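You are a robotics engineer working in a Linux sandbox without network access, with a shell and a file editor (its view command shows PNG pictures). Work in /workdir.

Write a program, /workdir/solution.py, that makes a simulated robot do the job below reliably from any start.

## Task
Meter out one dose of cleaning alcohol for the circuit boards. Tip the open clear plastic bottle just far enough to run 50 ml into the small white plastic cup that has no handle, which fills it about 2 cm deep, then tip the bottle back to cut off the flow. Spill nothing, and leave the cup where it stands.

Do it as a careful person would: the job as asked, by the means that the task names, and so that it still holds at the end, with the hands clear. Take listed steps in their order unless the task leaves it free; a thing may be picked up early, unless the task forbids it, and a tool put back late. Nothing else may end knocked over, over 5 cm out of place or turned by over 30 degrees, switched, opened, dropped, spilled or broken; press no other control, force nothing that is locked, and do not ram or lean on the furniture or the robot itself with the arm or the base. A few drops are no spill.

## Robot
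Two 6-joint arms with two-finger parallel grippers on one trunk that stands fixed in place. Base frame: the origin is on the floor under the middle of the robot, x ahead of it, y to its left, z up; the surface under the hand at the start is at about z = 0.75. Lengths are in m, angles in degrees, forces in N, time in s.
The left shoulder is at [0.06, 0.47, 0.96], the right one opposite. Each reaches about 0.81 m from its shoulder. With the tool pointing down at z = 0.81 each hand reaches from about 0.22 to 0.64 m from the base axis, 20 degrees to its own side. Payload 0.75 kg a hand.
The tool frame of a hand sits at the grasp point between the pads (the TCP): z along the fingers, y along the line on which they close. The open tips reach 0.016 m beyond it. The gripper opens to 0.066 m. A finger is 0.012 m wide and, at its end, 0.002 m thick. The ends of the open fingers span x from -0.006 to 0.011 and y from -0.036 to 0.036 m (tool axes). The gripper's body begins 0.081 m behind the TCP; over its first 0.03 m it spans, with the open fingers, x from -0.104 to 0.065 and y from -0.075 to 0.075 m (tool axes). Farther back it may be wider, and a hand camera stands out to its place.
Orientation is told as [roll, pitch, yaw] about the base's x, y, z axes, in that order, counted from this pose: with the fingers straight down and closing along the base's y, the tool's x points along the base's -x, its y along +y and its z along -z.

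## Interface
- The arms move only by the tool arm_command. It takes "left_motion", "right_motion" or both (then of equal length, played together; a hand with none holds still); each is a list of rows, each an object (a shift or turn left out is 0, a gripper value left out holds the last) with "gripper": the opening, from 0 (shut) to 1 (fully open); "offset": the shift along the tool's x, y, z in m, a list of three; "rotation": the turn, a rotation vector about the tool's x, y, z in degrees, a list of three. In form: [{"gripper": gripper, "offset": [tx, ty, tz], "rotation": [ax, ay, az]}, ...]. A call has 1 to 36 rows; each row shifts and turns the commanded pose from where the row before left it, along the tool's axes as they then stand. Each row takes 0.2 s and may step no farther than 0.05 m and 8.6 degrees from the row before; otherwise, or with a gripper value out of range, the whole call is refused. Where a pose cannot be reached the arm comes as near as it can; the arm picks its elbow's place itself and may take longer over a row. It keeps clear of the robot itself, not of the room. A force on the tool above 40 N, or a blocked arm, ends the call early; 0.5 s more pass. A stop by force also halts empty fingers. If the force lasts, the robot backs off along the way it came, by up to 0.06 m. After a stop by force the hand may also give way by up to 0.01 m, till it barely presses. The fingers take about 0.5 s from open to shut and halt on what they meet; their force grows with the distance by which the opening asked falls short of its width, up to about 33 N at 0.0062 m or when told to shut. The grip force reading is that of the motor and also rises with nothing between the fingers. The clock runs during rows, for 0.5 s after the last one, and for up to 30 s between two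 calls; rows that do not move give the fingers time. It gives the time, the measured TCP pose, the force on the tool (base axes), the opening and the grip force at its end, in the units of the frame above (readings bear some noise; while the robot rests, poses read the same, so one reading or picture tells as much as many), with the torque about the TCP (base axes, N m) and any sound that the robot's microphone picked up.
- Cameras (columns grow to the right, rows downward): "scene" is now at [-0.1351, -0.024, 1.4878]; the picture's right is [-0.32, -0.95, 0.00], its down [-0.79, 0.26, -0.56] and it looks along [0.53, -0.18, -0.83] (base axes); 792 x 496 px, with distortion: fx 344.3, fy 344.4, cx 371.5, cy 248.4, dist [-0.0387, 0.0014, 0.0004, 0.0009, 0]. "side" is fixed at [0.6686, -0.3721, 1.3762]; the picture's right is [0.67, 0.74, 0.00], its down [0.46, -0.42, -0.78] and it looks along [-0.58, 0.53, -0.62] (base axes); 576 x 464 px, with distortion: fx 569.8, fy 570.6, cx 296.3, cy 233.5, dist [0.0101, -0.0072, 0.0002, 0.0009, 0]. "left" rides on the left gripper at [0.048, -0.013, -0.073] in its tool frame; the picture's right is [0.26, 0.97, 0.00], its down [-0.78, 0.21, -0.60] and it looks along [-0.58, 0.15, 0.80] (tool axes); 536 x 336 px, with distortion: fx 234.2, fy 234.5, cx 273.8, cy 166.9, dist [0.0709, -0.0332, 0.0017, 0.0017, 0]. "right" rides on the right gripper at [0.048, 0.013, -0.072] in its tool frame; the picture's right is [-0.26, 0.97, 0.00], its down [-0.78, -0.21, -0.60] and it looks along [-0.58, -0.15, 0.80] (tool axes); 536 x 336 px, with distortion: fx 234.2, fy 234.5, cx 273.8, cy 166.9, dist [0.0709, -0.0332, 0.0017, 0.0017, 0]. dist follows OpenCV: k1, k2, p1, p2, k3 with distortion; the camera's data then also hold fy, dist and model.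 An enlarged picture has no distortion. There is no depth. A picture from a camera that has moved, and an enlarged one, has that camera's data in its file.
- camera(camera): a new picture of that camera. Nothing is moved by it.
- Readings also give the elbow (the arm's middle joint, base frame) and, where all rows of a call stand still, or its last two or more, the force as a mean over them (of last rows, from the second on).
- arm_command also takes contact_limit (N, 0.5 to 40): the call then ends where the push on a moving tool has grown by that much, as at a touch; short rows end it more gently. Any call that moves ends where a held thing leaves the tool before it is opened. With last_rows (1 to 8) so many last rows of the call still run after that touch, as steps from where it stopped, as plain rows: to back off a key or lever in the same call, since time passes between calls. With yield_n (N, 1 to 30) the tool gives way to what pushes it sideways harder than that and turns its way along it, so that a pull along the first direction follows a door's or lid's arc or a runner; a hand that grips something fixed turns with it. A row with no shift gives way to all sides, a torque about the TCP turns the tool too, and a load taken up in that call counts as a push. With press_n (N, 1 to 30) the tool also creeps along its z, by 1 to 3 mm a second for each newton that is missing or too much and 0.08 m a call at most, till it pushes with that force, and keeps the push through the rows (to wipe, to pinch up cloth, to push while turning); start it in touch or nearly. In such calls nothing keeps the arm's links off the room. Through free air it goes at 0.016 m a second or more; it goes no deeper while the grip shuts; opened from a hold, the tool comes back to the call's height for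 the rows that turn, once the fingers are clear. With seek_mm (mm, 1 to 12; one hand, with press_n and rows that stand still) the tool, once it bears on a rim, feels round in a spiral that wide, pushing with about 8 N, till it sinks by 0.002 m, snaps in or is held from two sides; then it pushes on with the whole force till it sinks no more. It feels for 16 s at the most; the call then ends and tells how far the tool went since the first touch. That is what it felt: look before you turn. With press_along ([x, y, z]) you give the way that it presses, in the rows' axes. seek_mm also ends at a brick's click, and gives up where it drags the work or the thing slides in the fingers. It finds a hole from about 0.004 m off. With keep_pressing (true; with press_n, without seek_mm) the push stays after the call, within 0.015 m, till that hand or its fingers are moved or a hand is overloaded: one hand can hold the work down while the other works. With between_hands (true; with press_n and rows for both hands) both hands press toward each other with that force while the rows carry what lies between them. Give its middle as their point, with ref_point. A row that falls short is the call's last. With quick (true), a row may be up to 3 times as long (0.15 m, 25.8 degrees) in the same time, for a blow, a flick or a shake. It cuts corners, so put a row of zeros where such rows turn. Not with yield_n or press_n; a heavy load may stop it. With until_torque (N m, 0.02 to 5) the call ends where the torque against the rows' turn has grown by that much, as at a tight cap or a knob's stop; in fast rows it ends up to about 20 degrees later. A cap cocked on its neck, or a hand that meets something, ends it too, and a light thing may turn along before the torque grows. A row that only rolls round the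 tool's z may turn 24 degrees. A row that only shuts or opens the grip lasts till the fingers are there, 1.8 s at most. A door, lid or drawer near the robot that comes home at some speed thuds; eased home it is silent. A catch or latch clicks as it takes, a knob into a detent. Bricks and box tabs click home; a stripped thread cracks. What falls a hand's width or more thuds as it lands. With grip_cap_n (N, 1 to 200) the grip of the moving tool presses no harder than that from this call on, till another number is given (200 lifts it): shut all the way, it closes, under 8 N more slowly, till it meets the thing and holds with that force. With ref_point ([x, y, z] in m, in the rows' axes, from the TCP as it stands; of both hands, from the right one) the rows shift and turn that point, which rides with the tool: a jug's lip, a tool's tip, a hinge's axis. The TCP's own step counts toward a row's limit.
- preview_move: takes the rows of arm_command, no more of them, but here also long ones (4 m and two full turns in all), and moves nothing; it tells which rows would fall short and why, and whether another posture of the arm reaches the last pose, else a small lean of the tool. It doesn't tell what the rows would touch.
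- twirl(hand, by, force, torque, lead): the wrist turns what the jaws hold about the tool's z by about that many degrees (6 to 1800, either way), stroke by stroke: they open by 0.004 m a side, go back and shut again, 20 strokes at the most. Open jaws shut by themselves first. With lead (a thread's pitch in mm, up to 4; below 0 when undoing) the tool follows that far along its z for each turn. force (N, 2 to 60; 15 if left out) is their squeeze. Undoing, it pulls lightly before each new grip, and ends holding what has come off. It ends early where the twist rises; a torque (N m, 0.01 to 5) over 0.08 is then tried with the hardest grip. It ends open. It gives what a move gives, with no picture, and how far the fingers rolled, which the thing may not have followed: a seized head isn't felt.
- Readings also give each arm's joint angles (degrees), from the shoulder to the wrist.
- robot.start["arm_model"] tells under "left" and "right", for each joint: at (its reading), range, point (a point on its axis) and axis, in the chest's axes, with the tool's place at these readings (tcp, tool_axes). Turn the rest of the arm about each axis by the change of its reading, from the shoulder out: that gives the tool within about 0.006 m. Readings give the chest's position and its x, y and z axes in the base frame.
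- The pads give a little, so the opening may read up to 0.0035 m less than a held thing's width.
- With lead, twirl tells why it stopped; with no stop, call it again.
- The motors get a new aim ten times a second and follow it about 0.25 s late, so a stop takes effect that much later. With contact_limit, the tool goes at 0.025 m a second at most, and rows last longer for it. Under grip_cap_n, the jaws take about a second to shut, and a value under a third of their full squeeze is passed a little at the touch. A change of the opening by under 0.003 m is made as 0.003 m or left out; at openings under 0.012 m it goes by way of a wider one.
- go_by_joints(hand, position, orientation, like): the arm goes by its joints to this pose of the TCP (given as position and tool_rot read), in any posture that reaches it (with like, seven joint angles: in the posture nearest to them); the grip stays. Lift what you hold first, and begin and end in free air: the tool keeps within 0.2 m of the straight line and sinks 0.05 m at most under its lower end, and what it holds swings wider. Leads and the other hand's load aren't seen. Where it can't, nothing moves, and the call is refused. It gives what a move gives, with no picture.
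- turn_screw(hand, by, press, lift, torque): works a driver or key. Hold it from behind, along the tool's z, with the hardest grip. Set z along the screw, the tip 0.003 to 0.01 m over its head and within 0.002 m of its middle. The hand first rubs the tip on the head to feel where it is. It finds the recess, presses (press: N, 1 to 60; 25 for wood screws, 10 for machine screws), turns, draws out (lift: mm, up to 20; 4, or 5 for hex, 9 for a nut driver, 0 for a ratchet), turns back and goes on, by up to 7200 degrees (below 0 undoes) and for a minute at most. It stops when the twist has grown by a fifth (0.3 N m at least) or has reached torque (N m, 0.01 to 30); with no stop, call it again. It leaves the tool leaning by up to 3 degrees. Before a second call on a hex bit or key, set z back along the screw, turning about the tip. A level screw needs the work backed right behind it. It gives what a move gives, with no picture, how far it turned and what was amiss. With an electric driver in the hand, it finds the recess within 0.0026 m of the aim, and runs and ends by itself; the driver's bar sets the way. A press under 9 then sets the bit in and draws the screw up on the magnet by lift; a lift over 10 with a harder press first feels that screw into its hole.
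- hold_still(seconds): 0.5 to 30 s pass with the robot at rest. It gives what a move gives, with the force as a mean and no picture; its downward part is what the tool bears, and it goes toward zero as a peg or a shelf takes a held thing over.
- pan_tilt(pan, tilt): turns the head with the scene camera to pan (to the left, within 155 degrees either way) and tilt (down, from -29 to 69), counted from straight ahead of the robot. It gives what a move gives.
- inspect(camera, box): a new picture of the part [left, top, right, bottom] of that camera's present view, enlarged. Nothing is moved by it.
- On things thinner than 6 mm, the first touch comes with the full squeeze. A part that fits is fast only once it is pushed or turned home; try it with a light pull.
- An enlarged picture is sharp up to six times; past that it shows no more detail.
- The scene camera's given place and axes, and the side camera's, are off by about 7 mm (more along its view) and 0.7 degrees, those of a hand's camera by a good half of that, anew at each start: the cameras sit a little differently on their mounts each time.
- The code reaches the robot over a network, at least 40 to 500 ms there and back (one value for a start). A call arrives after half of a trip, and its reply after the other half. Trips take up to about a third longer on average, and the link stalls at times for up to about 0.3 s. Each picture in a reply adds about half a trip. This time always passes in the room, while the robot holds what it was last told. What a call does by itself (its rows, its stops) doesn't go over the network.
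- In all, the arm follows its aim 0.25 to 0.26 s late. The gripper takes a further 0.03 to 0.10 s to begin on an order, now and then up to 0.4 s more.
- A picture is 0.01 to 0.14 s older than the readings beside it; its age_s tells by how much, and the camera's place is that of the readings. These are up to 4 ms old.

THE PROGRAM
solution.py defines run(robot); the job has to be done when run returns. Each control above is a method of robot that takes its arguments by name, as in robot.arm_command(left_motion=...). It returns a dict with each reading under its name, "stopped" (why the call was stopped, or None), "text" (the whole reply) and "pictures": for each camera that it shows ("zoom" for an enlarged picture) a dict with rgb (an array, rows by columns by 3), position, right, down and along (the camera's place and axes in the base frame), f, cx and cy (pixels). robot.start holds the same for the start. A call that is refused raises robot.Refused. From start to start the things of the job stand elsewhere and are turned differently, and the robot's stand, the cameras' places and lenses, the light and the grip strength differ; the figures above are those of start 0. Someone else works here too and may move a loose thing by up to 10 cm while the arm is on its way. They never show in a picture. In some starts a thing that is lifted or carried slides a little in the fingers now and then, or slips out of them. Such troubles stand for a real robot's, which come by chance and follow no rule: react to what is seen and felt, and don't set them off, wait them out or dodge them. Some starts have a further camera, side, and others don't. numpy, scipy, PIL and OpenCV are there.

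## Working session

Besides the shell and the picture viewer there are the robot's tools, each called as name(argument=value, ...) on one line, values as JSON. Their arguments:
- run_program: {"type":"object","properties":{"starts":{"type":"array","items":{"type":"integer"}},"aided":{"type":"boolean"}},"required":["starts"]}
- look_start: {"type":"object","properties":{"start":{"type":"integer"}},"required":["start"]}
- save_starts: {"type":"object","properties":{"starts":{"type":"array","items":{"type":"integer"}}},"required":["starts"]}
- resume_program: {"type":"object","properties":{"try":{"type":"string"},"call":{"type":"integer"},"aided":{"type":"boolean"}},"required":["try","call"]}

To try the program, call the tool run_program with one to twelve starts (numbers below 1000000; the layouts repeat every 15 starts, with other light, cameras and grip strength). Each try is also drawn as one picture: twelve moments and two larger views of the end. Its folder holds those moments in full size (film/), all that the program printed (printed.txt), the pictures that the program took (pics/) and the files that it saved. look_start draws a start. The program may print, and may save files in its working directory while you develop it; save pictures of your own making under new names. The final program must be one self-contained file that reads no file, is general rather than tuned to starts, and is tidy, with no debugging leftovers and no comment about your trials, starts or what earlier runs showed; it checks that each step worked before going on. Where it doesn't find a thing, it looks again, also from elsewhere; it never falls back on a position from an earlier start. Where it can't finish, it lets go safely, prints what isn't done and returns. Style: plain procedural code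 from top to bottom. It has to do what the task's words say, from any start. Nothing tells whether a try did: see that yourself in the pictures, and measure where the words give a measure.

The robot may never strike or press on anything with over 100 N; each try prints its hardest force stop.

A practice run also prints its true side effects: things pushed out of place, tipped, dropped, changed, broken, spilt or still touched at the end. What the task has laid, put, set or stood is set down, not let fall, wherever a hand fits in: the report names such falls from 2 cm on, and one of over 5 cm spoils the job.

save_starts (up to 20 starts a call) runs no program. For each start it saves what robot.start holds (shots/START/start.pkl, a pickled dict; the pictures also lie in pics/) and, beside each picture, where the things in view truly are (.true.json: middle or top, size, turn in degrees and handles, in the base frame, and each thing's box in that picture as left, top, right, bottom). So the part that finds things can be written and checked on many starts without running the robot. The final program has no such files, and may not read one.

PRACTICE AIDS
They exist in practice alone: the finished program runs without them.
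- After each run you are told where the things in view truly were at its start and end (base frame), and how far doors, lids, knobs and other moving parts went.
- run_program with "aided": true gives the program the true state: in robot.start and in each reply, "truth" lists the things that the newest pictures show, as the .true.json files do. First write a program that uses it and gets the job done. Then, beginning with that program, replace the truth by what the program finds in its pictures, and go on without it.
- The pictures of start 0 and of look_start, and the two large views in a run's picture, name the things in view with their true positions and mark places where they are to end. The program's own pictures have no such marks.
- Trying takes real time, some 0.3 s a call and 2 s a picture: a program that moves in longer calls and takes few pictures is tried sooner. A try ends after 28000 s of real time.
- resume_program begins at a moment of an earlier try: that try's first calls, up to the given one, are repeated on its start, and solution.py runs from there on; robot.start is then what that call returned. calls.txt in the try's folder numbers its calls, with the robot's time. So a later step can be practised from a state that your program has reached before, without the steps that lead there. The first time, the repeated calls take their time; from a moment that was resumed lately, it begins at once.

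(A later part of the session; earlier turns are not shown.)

View /tmp/ma.png

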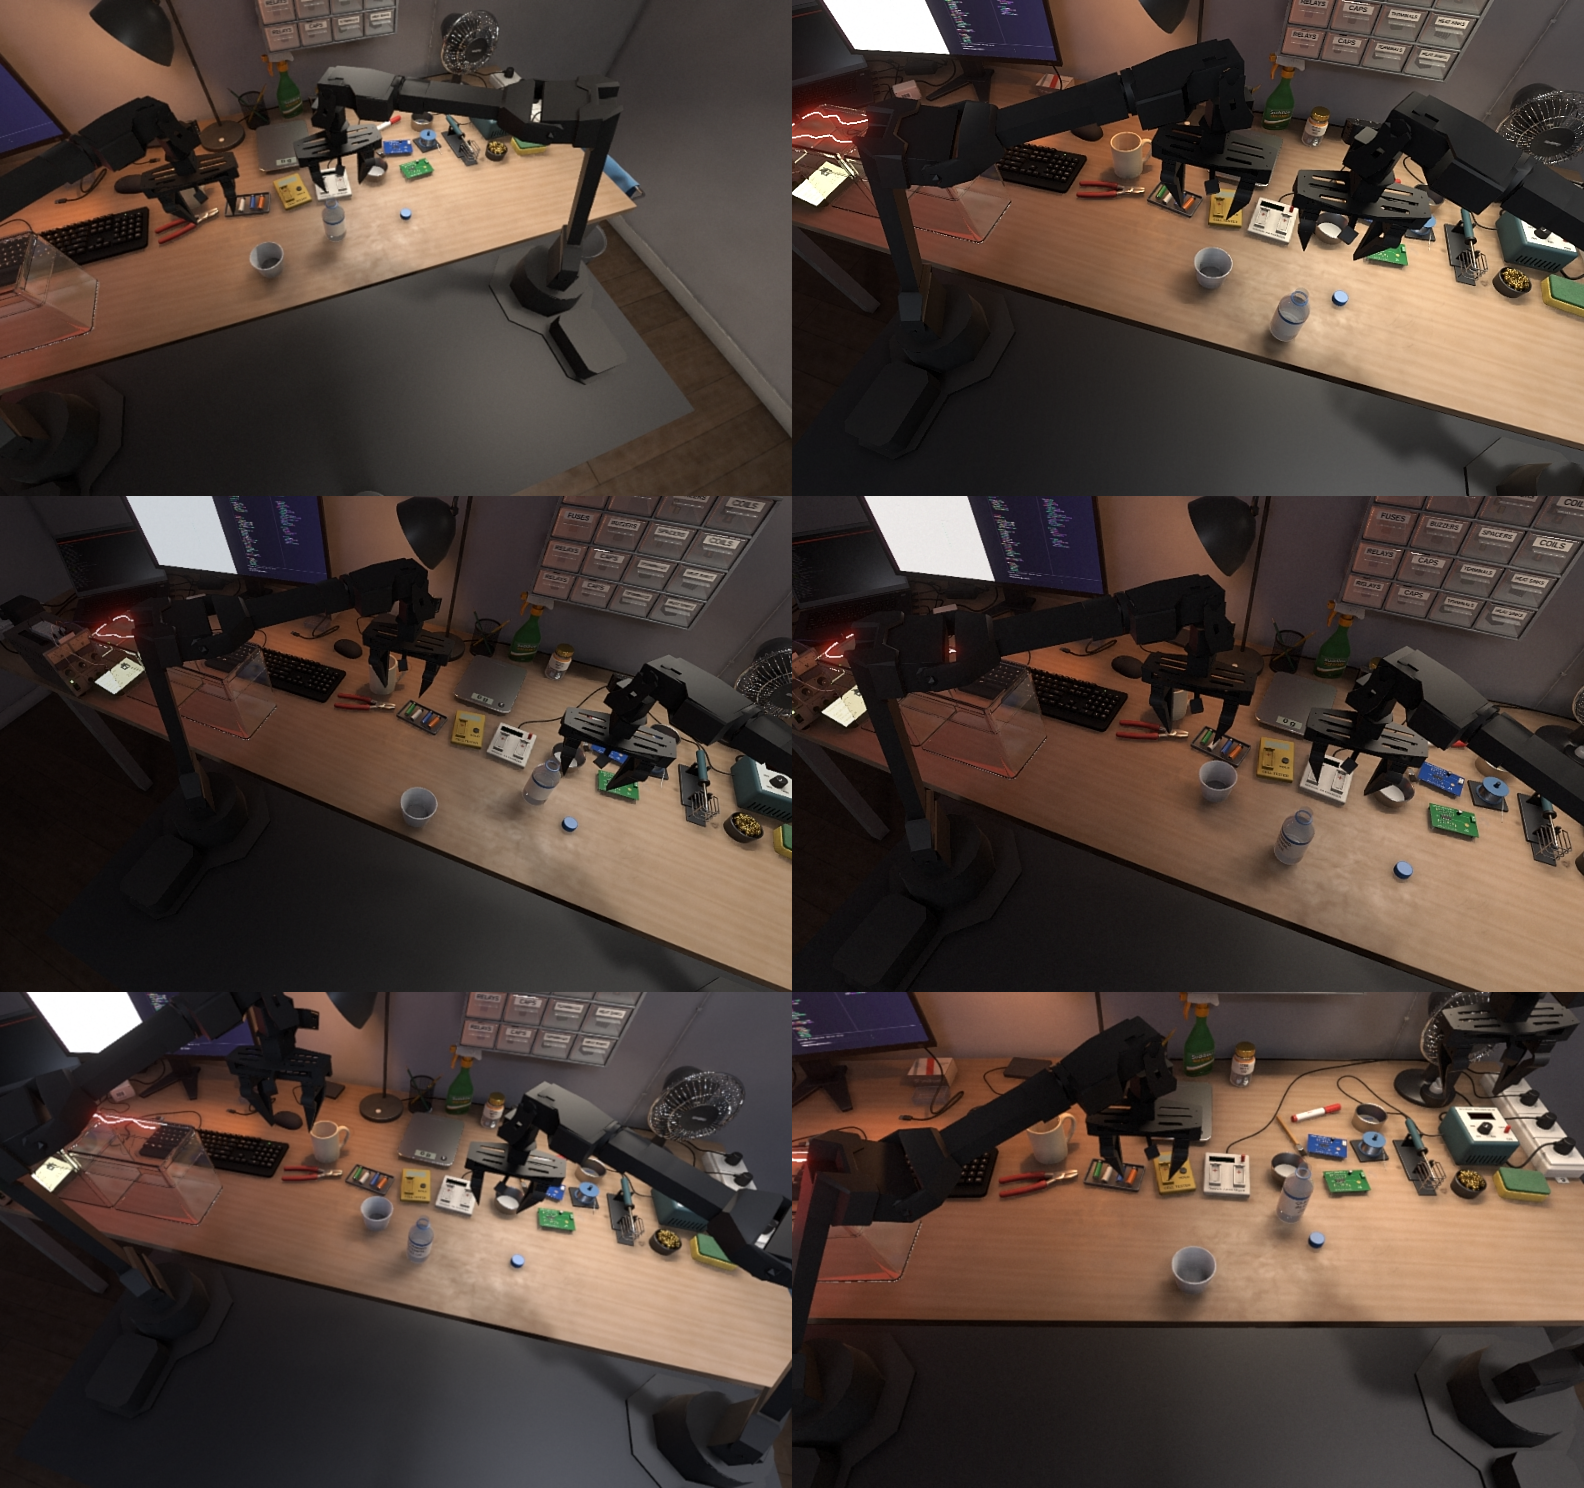

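View /tmp/mb.png

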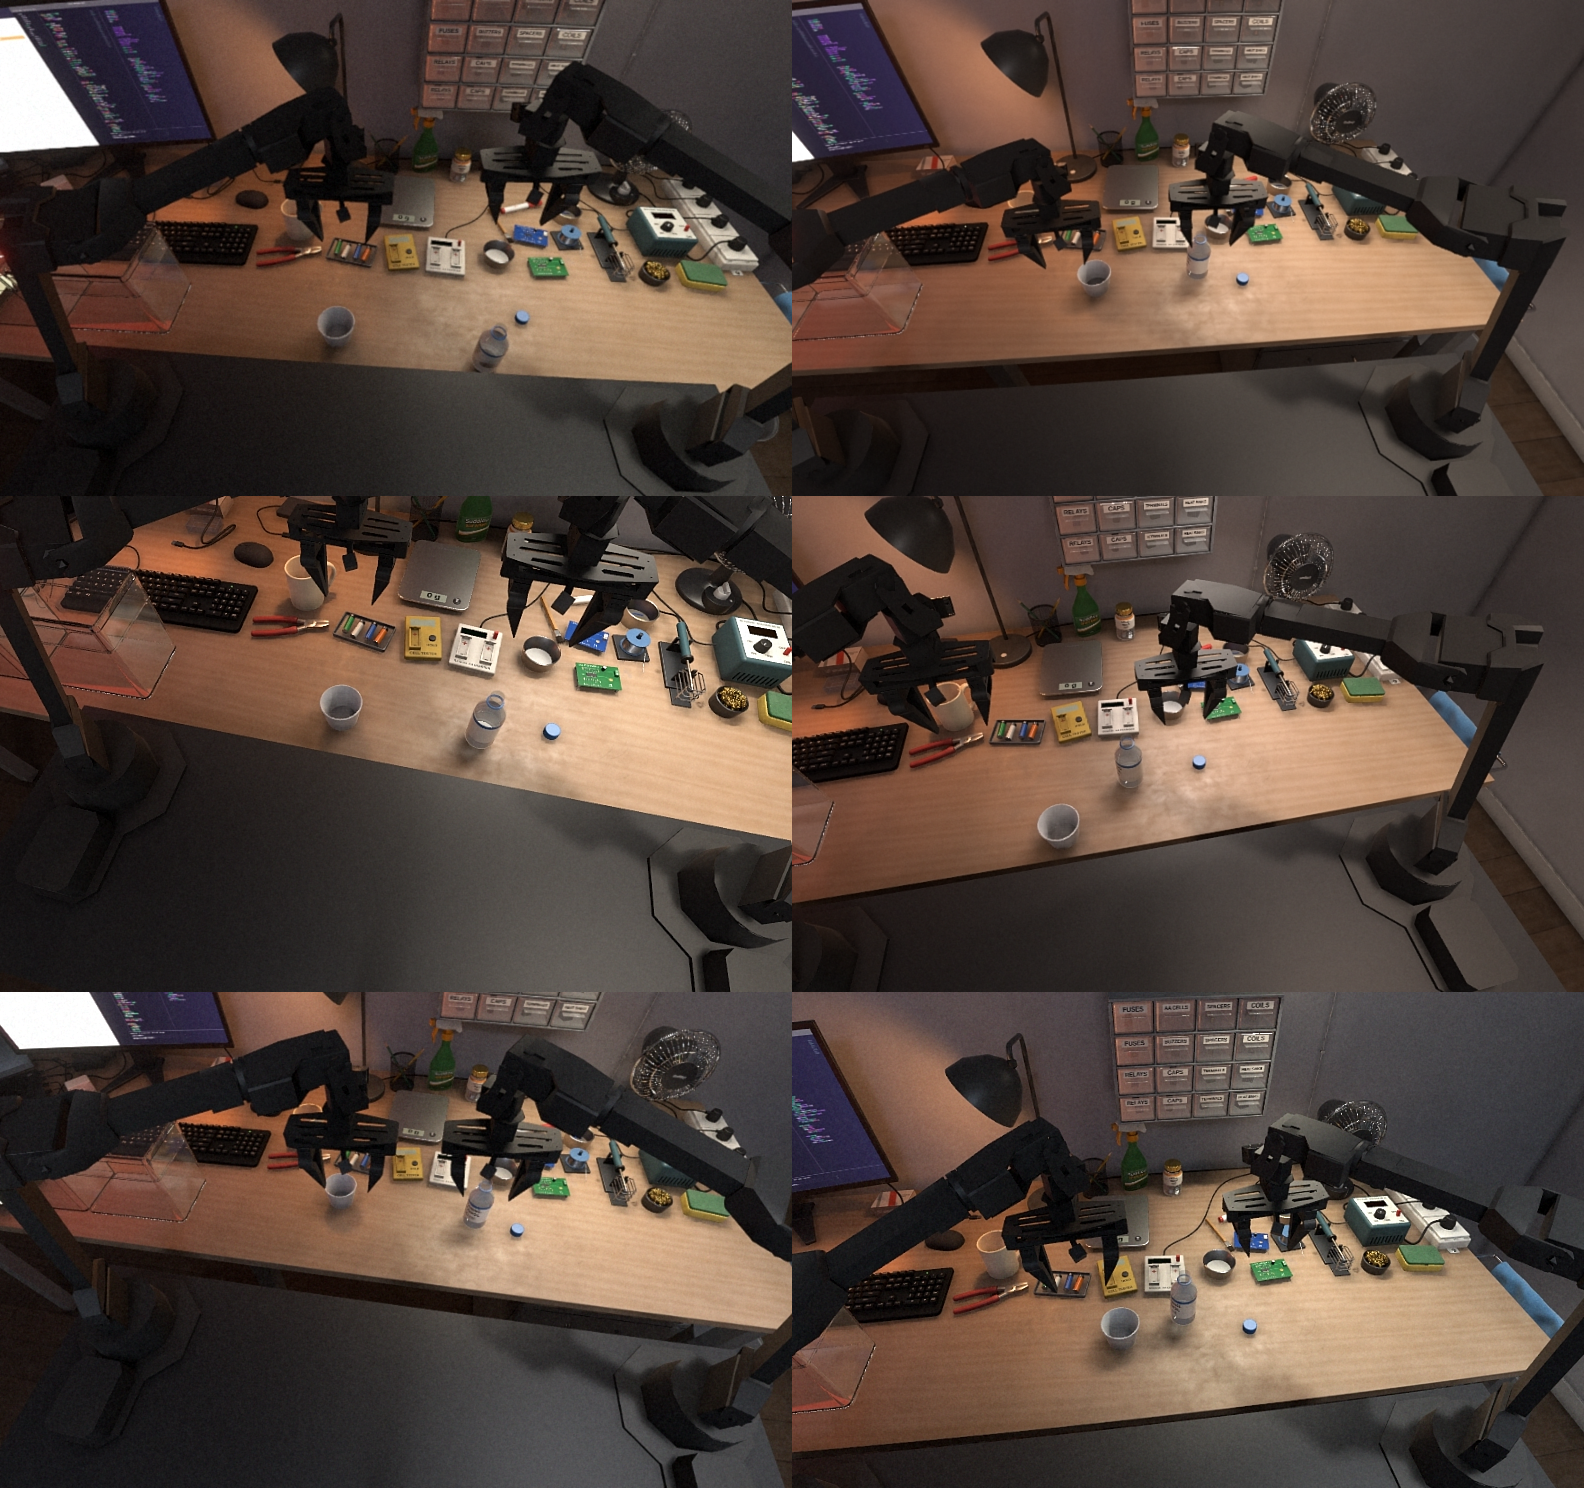

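```bash
cd /workdir; cat > solution.py <<'EOF'
import numpy as np
def run(robot):
    s = robot.start
    print(s.keys())
    print(s['truth'])
    tr = s['truth']
    import json
    def proj(p, X):
        d = np.array(X) - p['position']
        z = d @ p['along']
        return p['cx'] + p['f'] * (d @ p['right']) / z, p['cy'] + p['f'] * (d @ p['down']) / z, z
    things = tr if isinstance(tr, list) else tr['things']
    for name in ('alcohol bottle', 'weighing cup'):
        X = [t for t in things if t['name'] == name][0]['centre']
        for cam in ('scene', 'side'):
            if cam not in s['pictures']: continue
            p = s['pictures'][cam]
            u, v, z = proj(p, X)
            r = p['f'] * 0.09 / z
            try:
                rep = robot.inspect(camera=cam, box=[int(u - r), int(v - r), int(u + r), int(v + r)])
                print(rep['text'])
                for k, q in rep['pictures'].items():
                    print(k, {a: (b if a != 'rgb' else b.shape) for a, b in q.items()})
            except robot.Refused as e:
                print('refused', e)
    r = robot.camera(camera='left'); print(r.keys(), r['text'])
    r = robot.arm_command(right_motion=[{'offset': [0, 0, -0.02]}]); print(r.keys(), r['text'], list(r['pictures']))
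    r = robot.preview_move(right_motion=[{'offset': [0, 0, 0.1], 'rotation':[0,80,0]}]); print(r)
    r = robot.hold_still(seconds=1); print(r['text'])
    r = robot.pan_tilt(pan=0, tilt=55); print(r['text'], list(r['pictures']))
EOF
```

```text
(no output)
```

run_program(starts=[0], aided=true)

```text
start 0: the program ran to its end; ended at 4 s after 9 calls; force stops 0; side effects: none; picture: runs/002_start0/film.png
truly, at the start (base frame, m): alcohol bottle middle [0.4, -0.102, 0.819], turned 129.0 degrees; weighing cup middle [0.35, 0.078, 0.778], turned 63.0 degrees; lid middle [0.4, -0.3, 0.758], turned -90.0 degrees; tester bay spring contact middle [0.542, -0.006, 0.772], slid to -0.0 (shut 0.0, open 0.002); rechargeable cell middle [0.567, 0.073, 0.761], turned -106.0 degrees; cell charger middle [0.575, -0.135, 0.764], turned -95.0 degrees; rechargeable cell middle [0.575, 0.127, 0.761], turned -104.0 degrees; rechargeable cell middle [0.574, 0.097, 0.761], turned -100.0 degrees; test button middle [0.577, -0.039, 0.769], slid to -0.0 (shut 0.0, open 0.003); cell tray middle [0.576, 0.112, 0.755], turned -101.0 degrees; rechargeable cell middle [0.587, 0.15, 0.761], turned -97.0 degrees; pliers middle [0.55, 0.275, 0.758], turned -76.0 degrees; cell tester middle [0.582, -0.018, 0.764], turned -81.0 degrees; charger switch middle [0.61, -0.172, 0.774], turned to -0.0 degrees (shut 0.0, open 40.0); steel dish middle [0.582, -0.27, 0.766], turned -90.0 degrees; mug middle [0.66, 0.25, 0.797], turned -50.0 degrees
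truly, at the end (base frame, m): alcohol bottle middle [0.4, -0.102, 0.819], turned 129.0 degrees; weighing cup middle [0.35, 0.078, 0.778], turned 63.0 degrees; lid middle [0.4, -0.3, 0.758], turned -90.0 degrees; tester bay spring contact middle [0.542, -0.006, 0.772], slid to -0.0 (shut 0.0, open 0.002); rechargeable cell middle [0.567, 0.073, 0.761], turned -106.0 degrees; rechargeable cell middle [0.575, 0.127, 0.761], turned -104.0 degrees; rechargeable cell middle [0.574, 0.097, 0.761], turned -100.0 degrees; cell tray middle [0.576, 0.112, 0.755], turned -101.0 degrees; rechargeable cell middle [0.587, 0.15, 0.761], turned -97.0 degrees; cell charger middle [0.575, -0.135, 0.764], turned -95.0 degrees; pliers middle [0.55, 0.275, 0.758], turned -76.0 degrees; test button middle [0.577, -0.039, 0.769], slid to -0.0 (shut 0.0, open 0.003); charger switch middle [0.61, -0.172, 0.774], turned to -0.0 degrees (shut 0.0, open 40.0); cell tester middle [0.582, -0.018, 0.764], turned -81.0 degrees; steel dish middle [0.582, -0.27, 0.766], turned -90.0 degrees; mug middle [0.66, 0.25, 0.797], turned -50.0 degrees
truly, parts that move: tester bay spring contact slides from 0 (shut) to 2 (open) mm: -0 at the start, -0 to -0 on the way, -0 at the end; test button slides from 0 (shut) to 3 (open) mm: -0 at the start, -0 to -0 on the way, -0 at the end; charger switch turns from 0 (shut) to 40 (open) degrees: -0 at the start, -0 to -0 on the way, -0 at the end; second charger bay spring contact slides from 0 (shut) to 2 (open) mm: -0 at the start, -0 to -0 on the way, -0 at the end
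rs', 'centre': [0.55, 0.275, 0.758], 'size': [0.173, 0.04, 0.016], 'yaw': -76.0, 'tilt': 1, 'foot_top_z': [0.748, 0.767], 'handles': [[0.547, 0.316, 0.757]]}, {'name': 'test button', 'centre': [0.577, -0.039, 0.769], 'moves': 'slides', 'axis': [0.0, 0.0, -1.0], 'now': -0.0, 'shut_open': [0.0, 0.003]}, {'name': 'charger switch', 'centre': [0.61, -0.172, 0.774], 'moves': 'turns', 'axis': [-0.09, -1.0, 0.0], 'pivot': [0.607, -0.172, 0.766], 'now': -0.0, 'shut_open': [0.0, 40.0]}, {'name': 'cell tester', 'centre': [0.582, -0.018, 0.764], 'size': [0.08, 0.12, 0.028], 'yaw': -81.0, 'tilt': 0, 'foot_top_z': [0.75, 0.778]}, {'name': 'steel dish', 'centre': [0.582, -0.27, 0.766], 'size': [0.08, 0.078, 0.033], 'yaw': -90.0, 'tilt': 0, 'foot_top_z': [0.75, 0.783]}, {'name': 'mug', 'centre': [0.66, 0.25, 0.797], 'size': [0.116, 0.078, 0.095], 'yaw': -50.0, 'tilt': 0, 'foot_top_z': [0.75, 0.845], 'handles': [[0.694, 0.209, 0.805]]}], 'pictures': {}}
time: 3.0
left_position: [0.3299, 0.1277, 1.0101]
left_tool_rot: [0.6, 0.5, -0.1]
left_contact_force: [0.6, 0.0, -0.2]
left_mean force: [0.19, 0.29, -0.78]
left_wrist_torque: [-0.29, -0.13, 0.04]
left_finger_gap: 0.0661
left_grip_force: 0.1
left_joint angles: [51.7, 16.0, 0.0, 78.3, 0.1, 86.6, 51.6]
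left_elbow: [0.1471, 0.36, 1.232]
right_position: [0.3303, -0.127, 1.0269]
right_tool_rot: [-0.9, 0.7, 0.1]
right_contact_force: [-4.9, -7.4, -7.4]
right_mean force: [-6.41, -8.48, -8.24]
right_wrist_torque: [0.33, -0.14, -0.01]
right_finger_gap: 0.0661
right_grip_force: 0.1
right_joint angles: [51.7, 16.2, 0.0, 74.8, 0.1, 90.2, 51.6]
right_elbow: [0.147, -0.3591, 1.232]
chest position: [-0.0001, -0.0001, 0.9602]
chest axes: [[1.0, 0.0, 0.0], [0.0, 1.0, 0.0], [0.0, 0.0, 1.0]]
head pan, tilt: [-18.4, 55.9]
time: 4.3
left_position: [0.3299, 0.1277, 1.0101]
left_tool_rot: [0.7, 0.5, -0.1]
left_contact_force: [0.4, -0.2, -2.4]
left_wrist_torque: [-0.23, -0.07, 0.01]
left_finger_gap: 0.0661
left_grip_force: 0.0
left_joint angles: [51.7, 15.9, 0.0, 78.3, 0.1, 86.6, 51.6]
left_elbow: [0.1471, 0.36, 1.232]
right_position: [0.3304, -0.1268, 1.0273]
right_tool_rot: [-0.8, 0.7, 0.1]
right_contact_force: [-4.3, -6.2, -6.6]
right_wrist_torque: [0.33, -0.17, 0.01]
right_finger_gap: 0.0661
right_grip_force: 0.0
right_joint angles: [51.7, 16.2, 0.0, 74.7, 0.0, 90.2, 51.6]
right_elbow: [0.147, -0.3591, 1.232]
chest position: [-0.0001, -0.0001, 0.9602]
chest axes: [[1.0, 0.0, 0.0], [0.0, 1.0, 0.0], [0.0, 0.0, 1.0]]
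head pan, tilt: [0.0, 55.1] []
```

```bash
cd /workdir; ls -R runs/002_start0 | head -50; cut -c1-900 runs/002_start0/printed.txt | head -120; cat runs/002_start0/calls.txt
```

```text
runs/002_start0:
calls.txt
film
film.png
pics
printed.txt
solution.py

runs/002_start0/film:
00_0s.png
01_0s.png
02_0s.png
03_0s.png
04_0s.png
05_0s.png
06_4s.png
07_4s.png
08_4s.png
09_4s.png
10_4s.png
11_4s.png

runs/002_start0/pics:
000_left.json
000_left.png
000_right.json
000_right.png
000_scene.json
000_scene.png
000_side.json
000_side.png
001_zoom.json
001_zoom.png
002_zoom.json
002_zoom.png
003_zoom.json
003_zoom.png
004_left.json
004_left.png
dict_keys(['stopped', 'text', 'time', 'left_position', 'left_tool_rot', 'left_contact_force', 'left_wrist_torque', 'left_finger_gap', 'left_grip_force', 'left_joint angles', 'left_elbow', 'right_position', 'right_tool_rot', 'right_contact_force', 'right_wrist_torque', 'right_finger_gap', 'right_grip_force', 'right_joint angles', 'right_elbow', 'chest position', 'chest axes', 'head pan, tilt', 'truth', 'pictures', 'arm_model'])
[{'name': 'alcohol bottle', 'centre': [0.4, -0.102, 0.819], 'size': [0.056, 0.056, 0.138], 'yaw': 129.0, 'tilt': 0, 'foot_top_z': [0.75, 0.888]}, {'name': 'weighing cup', 'centre': [0.35, 0.078, 0.778], 'size': [0.08, 0.078, 0.056], 'yaw': 63.0, 'tilt': 0, 'foot_top_z': [0.75, 0.806]}, {'name': 'lid', 'centre': [0.4, -0.3, 0.758], 'size': [0.03, 0.03, 0.016], 'yaw': -90.0, 'tilt': 0, 'foot_top_z': [0.75, 0.766]}, {'name': 'tester bay spring contact', 'centre': [0.542, -0.006, 0.772], 'moves': 'slides', 'axis': [-0.99, -0.16, 0.0], 'now': -0.0, 'shut_open': [0.0, 0.002]}, {'name': 'rechargeable cell', 'centre': [0.567, 0.073, 0.761], 'size': [0.014, 0.05, 0.014], 'yaw': -106.0, 'tilt': 9, 'foot_top_z': [0.753, 0.769]},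 {'name': 'cell charger', 'centre': [0.575, -0.135, 0.764], 'size': [0.1, 0.12, 0.028], 'yaw': -95.0, 'tilt': 0, 'foot_top_z': [0.75, 0.778]}, {'name': 'rechargeable cell', 
6.80 times; it has an f, cx and cy of its own
zoom {'position': array([-0.1351, -0.024 ,  1.4878]), 'right': array([-0.316 , -0.9487,  0.    ]), 'down': array([-0.7854,  0.2616, -0.561 ]), 'along': array([ 0.5322, -0.1773, -0.8278]), 'f': 2342.1, 'cx': 662.3, 'cy': 432.4, 'age_s': 0.028, 'rgb': (498, 792, 3)}
refused 491 is not a number from 0 to 464
6.59 times; it has an f, cx and cy of its own
zoom {'position': array([-0.1351, -0.024 ,  1.4878]), 'right': array([-0.316 , -0.9487,  0.    ]), 'down': array([-0.7854,  0.2616, -0.561 ]), 'along': array([ 0.5322, -0.1773, -0.8278]), 'f': 2270.1, 'cx': 1089.6, 'cy': 129.0, 'age_s': 0.028, 'rgb': (498, 792, 3)}
3.58 times; it has an f, cx and cy of its own
zoom {'position': array([ 0.6686, -0.3721,  1.3762]), 'right': array([0.6702, 0.7422, 0.    ]), 'down': array([ 0.4602, -0.4155, -0.7846]), 'along': array([-0.5823,  0.5258, -0.62  ]), 'f': 2040.2, 'cx': -20.3, 'cy': -116.3, 'age_s': 0.02, 'rgb': (461, 576, 3)}
dict_keys(['stopped', 'text', 'taken', 'truth', 'pictures']) taken
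dict_keys(['stopped', 'text', 'time', 'left_position', 'left_tool_rot', 'left_contact_force', 'left_wrist_torque', 'left_finger_gap', 'left_grip_force', 'left_joint angles', 'left_elbow', 'right_position', 'right_tool_rot', 'right_contact_force', 'right_wrist_torque', 'right_finger_gap', 'right_grip_force', 'right_joint angles', 'right_elbow', "right joints allow a turn about the tool's z of", 'chest position', 'chest axes', 'head pan, tilt', 'truth', 'pictures']) time: 1.3
left_position: [0.33, 0.1277, 1.01]
left_tool_rot: [0.6, 0.5, -0.1]
left_contact_force: [0.6, 0.3, -1.3]
left_wrist_torque: [-0.27, -0.07, 0.02]
left_finger_gap: 0.0661
left_grip_force: 0.0
left_joint angles: [51.7, 16.0, 0.0, 78.3, 0.1, 86.6, 51.6]
left_elbow: [0.1471, 0.36, 1.232]
right_position: [0.3301, -0.1275, 1.0259]
right_tool_rot: [-1.0, 0.8, 0.1]
right_contact_force: [-5.3, -9.1, -8.5]
right_wrist_torque: [0.36, -0.12, -0.01]
right_finger_gap: 0.0661
right_grip_force: 0.0
right_joint angles: [51.7, 16.2, 0.0, 75.0, 0.1, 90.1, 51.6]
right_elbow: [0.147, -0.3591, 1.232]
right joints allow a turn about the tool's z of: [120.0, -220.0]
chest position: [-0.0001, -0.0001, 0.9602]
chest axes: [[1.0, 0.0, 0.0], [0.0, 1.0, 0.0], [0.0, 0.0, 1.0]]
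head pan, tilt: [-18.4, 55.9] []
{'stopped': None, 'text': 'right hand would fall short: row 1 (row 1: joint 5 at its end (1 is at the shoulder); short by 0.024 m and 20.0 degrees; no clear posture reaches the last pose from here; it does with the tool turned by [3.0, 0.0, -15.0] degrees about the base axes)', 'right hand would fall short': 'row 1 (row 1: joint 5 at its end (1 is at the shoulder); short by 0.024 m and 20.0 degrees; no clear posture reaches the last pose from here; it does with the tool turned by [3.0, 0.0, -15.0] degrees about the base axes)', 'truth': [{'name': 'alcohol bottle', 'centre': [0.4, -0.102, 0.819], 'size': [0.056, 0.056, 0.138], 'yaw': 129.0, 'tilt': 0, 'foot_top_z': [0.75, 0.888]}, {'name': 'weighing cup', 'centre': [0.35, 0.078, 0.778], 'size': [0.08, 0.078, 0.056], 'yaw': 63.0, 'tilt': 0, 'foot_top_z': [0.75, 0.806]}, {'name': 'lid', 'centre': [0.4, -0.3, 0.758], 'size': [0.03, 0.03, 0.0
time: 3.0
left_position: [0.3299, 0.1277, 1.0101]
left_tool_rot: [0.6, 0.5, -0.1]
left_contact_force: [0.6, 0.0, -0.2]
left_mean force: [0.19, 0.29, -0.78]
left_wrist_torque: [-0.29, -0.13, 0.04]
left_finger_gap: 0.0661
left_grip_force: 0.1
left_joint angles: [51.7, 16.0, 0.0, 78.3, 0.1, 86.6, 51.6]
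left_elbow: [0.1471, 0.36, 1.232]
right_position: [0.3303, -0.127, 1.0269]
right_tool_rot: [-0.9, 0.7, 0.1]
right_contact_force: [-4.9, -7.4, -7.4]
right_mean force: [-6.41, -8.48, -8.24]
right_wrist_torque: [0.33, -0.14, -0.01]
right_finger_gap: 0.0661
right_grip_force: 0.1
right_joint angles: [51.7, 16.2, 0.0, 74.8, 0.1, 90.2, 51.6]
right_elbow: [0.147, -0.3591, 1.232]
chest position: [-0.0001, -0.0001, 0.9602]
chest axes: [[1.0, 0.0, 0.0], [0.0, 1.0, 0.0], [0.0, 0.0, 1.0]]
head pan, tilt: [-18.4, 55.9]
time: 4.3
left_position: [0.3299, 0.1277, 1.0101]
left_tool_rot: [0.7, 0.5, -0.1]
left_contact_force: [0.4, -0.2, -2.4]
left_wrist_torque: [-0.23, -0.07, 0.01]
left_finger_gap: 0.0661
left_grip_force: 0.0
left_joint angles: [51.7, 15.9, 0.0, 78.3, 0.1, 86.6, 51.6]
left_elbow: [0.1471, 0.36, 1.232]
right_position: [0.3304, -0.1268, 1.0273]
right_tool_rot: [-0.8, 0.7, 0.1]
right_contact_force: [-4.3, -6.2, -6.6]
right_wrist_torque: [0.33, -0.17, 0.01]
right_finger_gap: 0.0661
right_grip_force: 0.0
right_joint angles: [51.7, 16.2, 0.0, 74.7, 0.0, 90.2, 51.6]
right_elbow: [0.147, -0.3591, 1.232]
chest position: [-0.0001, -0.0001, 0.9602]
chest axes: [[1.0, 0.0, 0.0], [0.0, 1.0, 0.0], [0.0, 0.0, 1.0]]
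head pan, tilt: [0.0, 55.1] []
1 0.1 s inspect
2 0.3 s inspect
3 0.4 s inspect
4 0.5 s camera
5 1.3 s arm_command
6 1.4 s preview_move
7 3.0 s hold_still
8 4.3 s pan_tilt
```

View /workdir/runs/002_start0/pics/001_zoom.png

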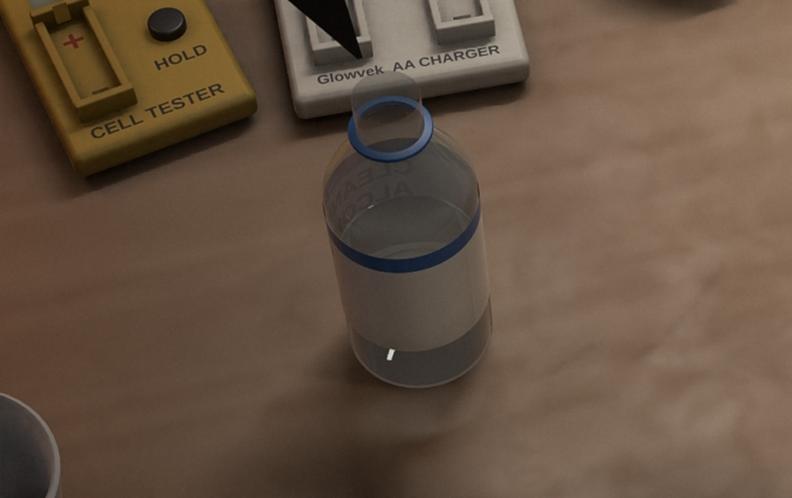

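View /workdir/runs/002_start0/pics/002_zoom.png

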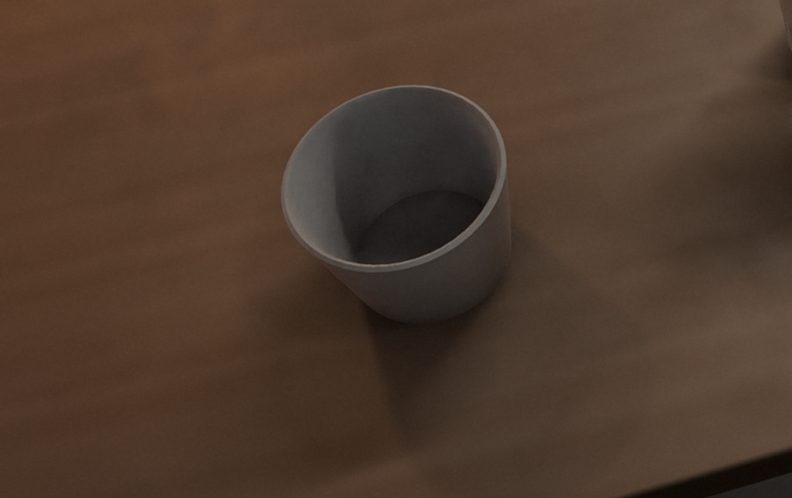

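View /workdir/runs/002_start0/pics/003_zoom.png

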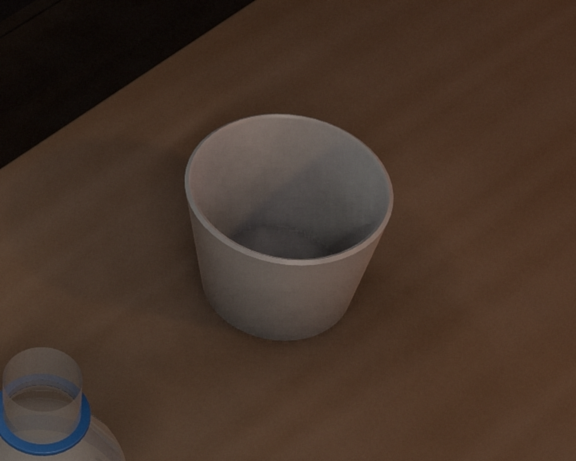

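View /workdir/runs/002_start0/film.png

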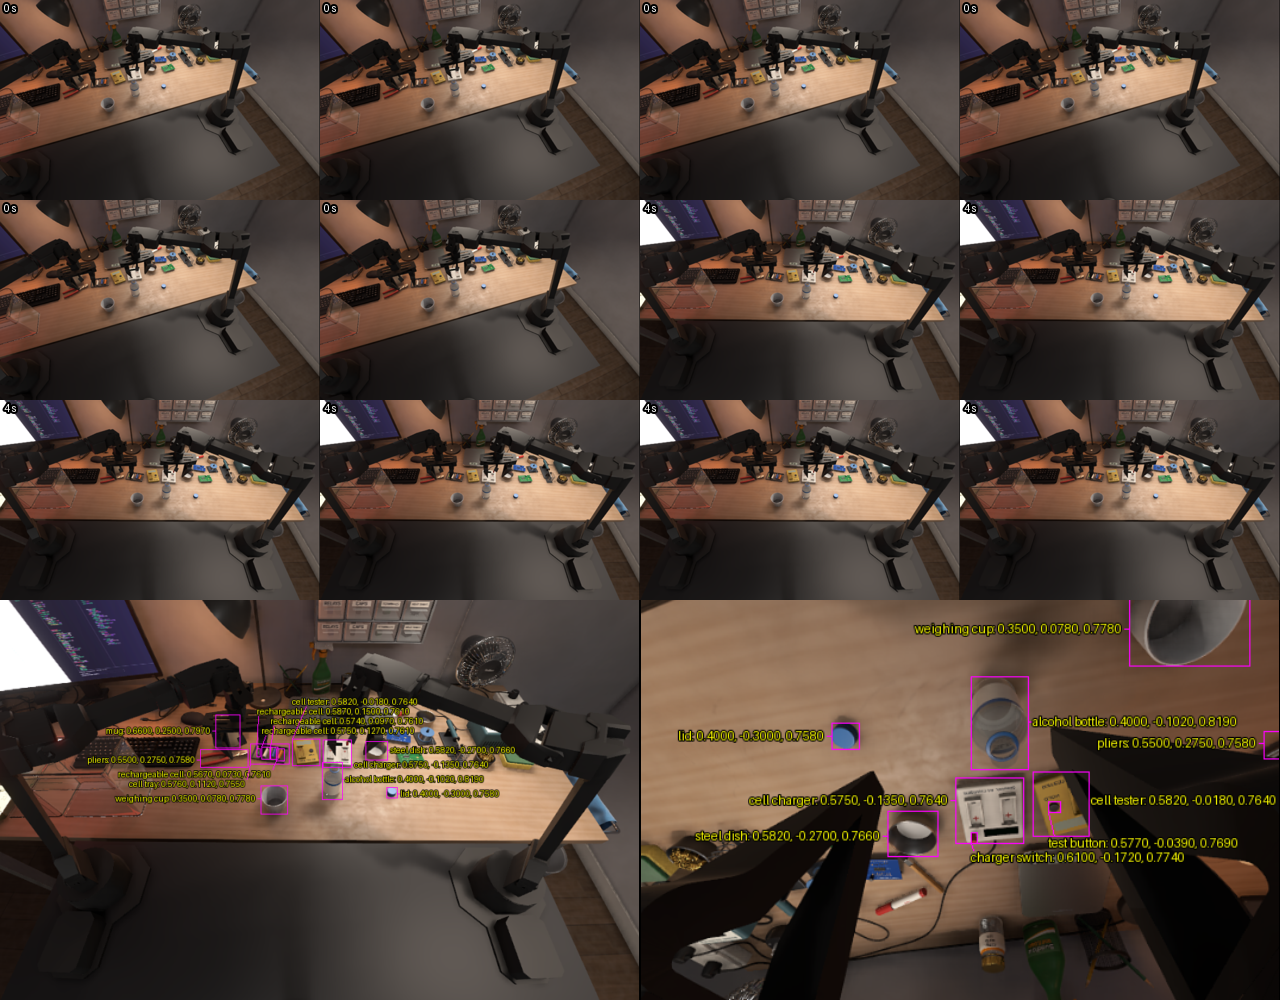

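```bash
mkdir -p /workdir/dev; cd /workdir/dev; cat > kin.py <<'EOF'
import numpy as np, cv2
from scipy.spatial.transform import Rotation as Rot
UP = np.array([0., 0., 1.])
DOWN_POSE = np.diag([-1., 1., -1.])
LINK_TO_TOOL = np.array([[0., 0, 1], [0, 1, 0], [-1, 0, 0]])
def rx(a): a=np.radians(a); c,s=np.cos(a),np.sin(a); return np.array([[1,0,0],[0,c,-s],[0,s,c]])
def ry(a): a=np.radians(a); c,s=np.cos(a),np.sin(a); return np.array([[c,0,s],[0,1,0],[-s,0,c]])
def rz(a): a=np.radians(a); c,s=np.cos(a),np.sin(a); return np.array([[c,-s,0],[s,c,0],[0,0,1]])
def rotv(v): return Rot.from_rotvec(v, degrees=True).as_matrix()
def vecr(R): return Rot.from_matrix(R).as_rotvec(degrees=True)
def unit(v): return np.asarray(v)/np.linalg.norm(v)
def pose_of(r, hand):
    return np.array(r[hand+'_position']), Rot.from_euler('xyz', r[hand+'_tool_rot'], degrees=True).as_matrix() @ DOWN_POSE
def rpy(R): return Rot.from_matrix(R @ DOWN_POSE.T).as_euler('xyz', degrees=True).tolist()
def aim(az, pitch, roll=0): return rz(az) @ ry(pitch) @ rx(roll) @ LINK_TO_TOOL
def arm_of(start, hand):
    m = start['arm_model'][hand]; P = np.array(m['point']); u = P[3]-P[1]
    return dict(S=P[1]+np.array(start['chest position']), L1=np.linalg.norm(u), L2=np.linalg.norm(P[5]-P[3]),
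                L3=np.linalg.norm(np.array(m['tcp'])-P[5]), e0=m['at'][1]+np.degrees(np.arctan2(u[2], np.hypot(u[0],u[1]))),
                sg=1 if hand=='right' else -1, rng=np.array(m['range']))
def fk(A, q):
    B = rz(A['sg']*q[0]); E = A['S'] + B @ ry(q[1]-A['e0'])[:,0]*A['L1']
    F = B @ ry(q[1]+q[3]-90); W = E + F[:,0]*A['L2']
    R = F @ rx(A['sg']*q[4]) @ ry(q[5]) @ rx(A['sg']*q[6]) @ LINK_TO_TOOL
    return W + R[:,2]*A['L3'], R, E, W
def ik(A, p, R, flip=False):
    d = p - R[:,2]*A['L3'] - A['S']; D = np.linalg.norm(d); L1, L2 = A['L1'], A['L2']
    if D >= L1+L2 or D < 0.1: return None
    az = np.degrees(np.arctan2(d[1], d[0])); el = np.degrees(np.arcsin(d[2]/D))
    q2 = A['e0'] - el - np.degrees(np.arccos((L1*L1+D*D-L2*L2)/(2*L1*D)))
    fp = -el + np.degrees(np.arccos((L2*L2+D*D-L1*L1)/(2*L2*D)))
    M = (rz(az) @ ry(fp)).T @ R @ LINK_TO_TOOL.T
    s = -1 if flip else 1
    q6 = s*np.degrees(np.arccos(np.clip(M[0,0],-1,1)))
    q5 = np.degrees(np.arctan2(s*M[1,0], -s*M[2,0])); q7 = np.degrees(np.arctan2(s*M[0,1], s*M[0,2]))
    g = A['sg']
    return np.array([g*az, q2, 0, fp+90-q2, g*q5, q6, g*q7])
EOF
python3 - <<'EOF'
import pickle,numpy as np
from kin import *
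np.set_printoptions(precision=4,suppress=True)
for i in (0,4,5):
    s=pickle.load(open(f'../shots/{i}/start.pkl','rb'))
    for h in ('left','right'):
        A=arm_of(s,h); p,R=pose_of(s,h); q=s[h+'_joint angles']
        f=fk(A,q); print(h,A['L1'],A['L2'],A['L3'],A['e0'],f[0]-p,vecr(f[1]@R.T),ik(A,p,R)-q)
        c=s['pictures'][h]; print('   cam',R.T@(c['position']-p),R.T@c['right'],R.T@c['along'],c['f'],c['cx'],c['cy'])
EOF
```

```text
left 0.3058955050339903 0.29994069413802454 0.1998210449377142 78.76292260338286 [-0.0002 -0.     -0.0001] [0.0436 0.1371 0.0099] [ 0.0151 -0.0712  0.      0.0826 -0.0806 -0.1307  0.0111]
   cam [ 0.0477 -0.0136 -0.0719] [0.2545 0.967  0.0006] [-0.5763  0.1511  0.8031] 234.2 273.8 166.9
right 0.30590954545420773 0.2999964999795831 0.19971204270148557 78.77358135130959 [-0.0002 -0.0005  0.0001] [ 0.0132  0.113  -0.0087] [ 0.0633  0.0555  0.     -0.0626 -0.0964 -0.0527  0.0613]
   cam [ 0.0494  0.0132 -0.0727] [-0.2577  0.9662  0.0006] [-0.576  -0.1541  0.8027] 234.2 273.8 166.9
left 0.30582297166825123 0.2999896831559379 0.1997097393719195 78.77139341130442 [-0.0005  0.0002  0.0001] [-0.0138  0.0362 -0.1222] [-0.0158  0.0816  0.     -0.0672 -0.0328 -0.035   0.0988]
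   cam [ 0.0485 -0.0117 -0.0722] [0.2547 0.967  0.001 ] [-0.5781  0.1515  0.8018] 234.2 273.8 166.9
right 0.30586943292849644 0.29998724972905105 0.19971564785965068 78.78216342208823 [-0.0002  0.      0.0004] [ 0.0401  0.0204 -0.0023] [-0.0043  0.0375  0.      0.0268 -0.0404 -0.0444 -0.0064]
   cam [ 0.048   0.0116 -0.0727] [-0.2574  0.9663  0.0002] [-0.5767 -0.1538  0.8023] 234.2 273.8 166.9
left 0.3058577937538947 0.29999414994296136 0.19972546157162838 78.7798773654371 [ 0.     -0.0003 -0.0003] [-0.0079 -0.0163 -0.1149] [-0.0193 -0.0482  0.      0.0332  0.0109  0.0305  0.0976]
   cam [ 0.0479 -0.0132 -0.0723] [ 0.2552  0.9668 -0.0003] [-0.5783  0.1529  0.8014] 234.2 273.8 166.9
right 0.3058174291959175 0.29997694911442774 0.1998050049423187 78.76987958286587 [ 0.0004 -0.0002 -0.0002] [ 0.0443 -0.0037 -0.0005] [ 0.0703 -0.0595  0.      0.0226 -0.0437  0.0469  0.0618]
   cam [ 0.0491  0.0135 -0.0728] [-0.2564  0.9665 -0.0021] [-0.5782 -0.1517  0.8016] 234.2 273.8 166.9
```

```bash
cd /workdir/dev; cat > mot.py <<'EOF'
np.set_printoptions(precision=4, suppress=True, linewidth=200)
import pickle
def proj(c, X):
    d = np.asarray(X, float) - c['position']; z = d @ c['along']
    x, y = d @ c['right']/z, d @ c['down']/z
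    if 'dist' in c:
        k1,k2,p1,p2,k3 = c['dist']; r2 = x*x+y*y; k = 1+r2*(k1+r2*(k2+r2*k3))
        x, y = x*k+2*p1*x*y+p2*(r2+2*x*x), y*k+p1*(r2+2*y*y)+2*p2*x*y
    return np.stack([c['cx']+c['f']*x, c['cy']+c.get('fy',c['f'])*y], -1)
def rows_between(p0, R0, p1, R1, step=0.02, turn=5.0):
    v = vecr(R0.T @ R1); n = max(1, int(np.ceil(max(np.linalg.norm(p1-p0)/step, np.linalg.norm(v)/turn))))
    return [(p0+(p1-p0)*k/n, R0 @ rotv(v*k/n)) for k in range(1, n+1)]
CMD = {}
def play(robot, hand, poses, grip=None, **kw):
    p, R = CMD[hand]; rows = []
    for p1, R1 in poses:
        row = {'offset': (R.T @ (p1-p)).tolist(), 'rotation': vecr(R.T @ R1).tolist()}
        if grip is not None: row['gripper'] = grip
        rows.append(row); p, R = p1, R1
    for i in range(0, len(rows), 36):
        r = robot.arm_command(**{hand+'_motion': rows[i:i+36]}, **kw)
        if r['stopped']: print('STOPPED', r['stopped'])
    CMD[hand] = (p, R)
    return r
def move(robot, hand, p, R, step=0.02, turn=5.0, **kw):
    return play(robot, hand, rows_between(*CMD[hand], np.asarray(p), R, step, turn), **kw)
def rep(tag, r, hand):
    p, R = pose_of(r, hand)
    print(tag, 't', r['time'], 'err', (p-CMD[hand][0])*1000, vecr(R @ CMD[hand][1].T).round(1), 'q', r[hand+'_joint angles'], 'F', r[hand+'_contact_force'], 'gap', r[hand+'_finger_gap'], r[hand+'_grip_force'])
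def truth(r, name):
    l = [t for t in r['truth'] if t['name'] == name]
    return l[0] if l else None
def zoom(robot, cam, full, X, rad):
    u, v = proj(full, X); z = (np.asarray(X)-full['position']) @ full['along']; r = full['f']*rad/z
    h, w = full['rgb'].shape[:2]
    box = [int(np.clip(u-r,0,w-8)), int(np.clip(v-r,0,h-8)), int(np.clip(u+r,8,w)), int(np.clip(v+r,8,h))]
    return robot.inspect(camera=cam, box=box)['pictures']['zoom']
EOF
cat > e1.py <<'EOF'
def run(robot):
    s = robot.start
    B = np.array(truth(s,'alcohol bottle')['centre']); C = np.array(truth(s,'weighing cup')['centre'])
    A = {h: arm_of(s,h) for h in ('left','right')}
    for h in A: CMD[h] = pose_of(s,h)
    p,R = CMD['right']
    for k in range(3):
        r = move(robot,'right',p+[0,0,0.03],R); rep('up',r,'right')
    for k in range(4):
        r = move(robot,'right',p+[0,0,0.03+0.001*(k+1)],R); rep('1mm',r,'right')
    # left camera on cup
    Rl = aim(-60, 100); pl = C + [0,0,0.0] - Rl @ (np.array([-0.577,0.152,0.802])*0.22+[0.048,-0.013,-0.072])
    print(pl, ik(A['left'],pl,Rl))
    r = move(robot,'left',pl,Rl); rep('left',r,'left')
    f = robot.camera(camera='left')['pictures']['left']
    zoom(robot,'left',f,C,0.06)
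    Rg = aim(70, 25); pg = np.array([B[0],B[1],0.81])
    pre = pg - Rg[:,2]*0.10 + [0,0,0.05]
    q = ik(A['right'],pre,Rg); print(q)
    r = robot.go_by_joints(hand='right',position=pre.tolist(),orientation=rpy(Rg),like=q.tolist()); CMD['right']=(pre,Rg); rep('pre',r,'right')
    print(r['text'][:300])
    r = move(robot,'right',pre,Rg); rep('pre0',r,'right')
    f = robot.camera(camera='right')['pictures']['right']
    zoom(robot,'right',f,B,0.08)
    r = move(robot,'right',pg-Rg[:,2]*0.07,Rg); rep('pre2',r,'right')
    f = robot.camera(camera='right')['pictures']['right']
    zoom(robot,'right',f,B,0.08)
    robot.camera(camera='side'); robot.camera(camera='scene')
EOF
cat kin.py mot.py e1.py > ../solution.py
```

```text
(no output)
```

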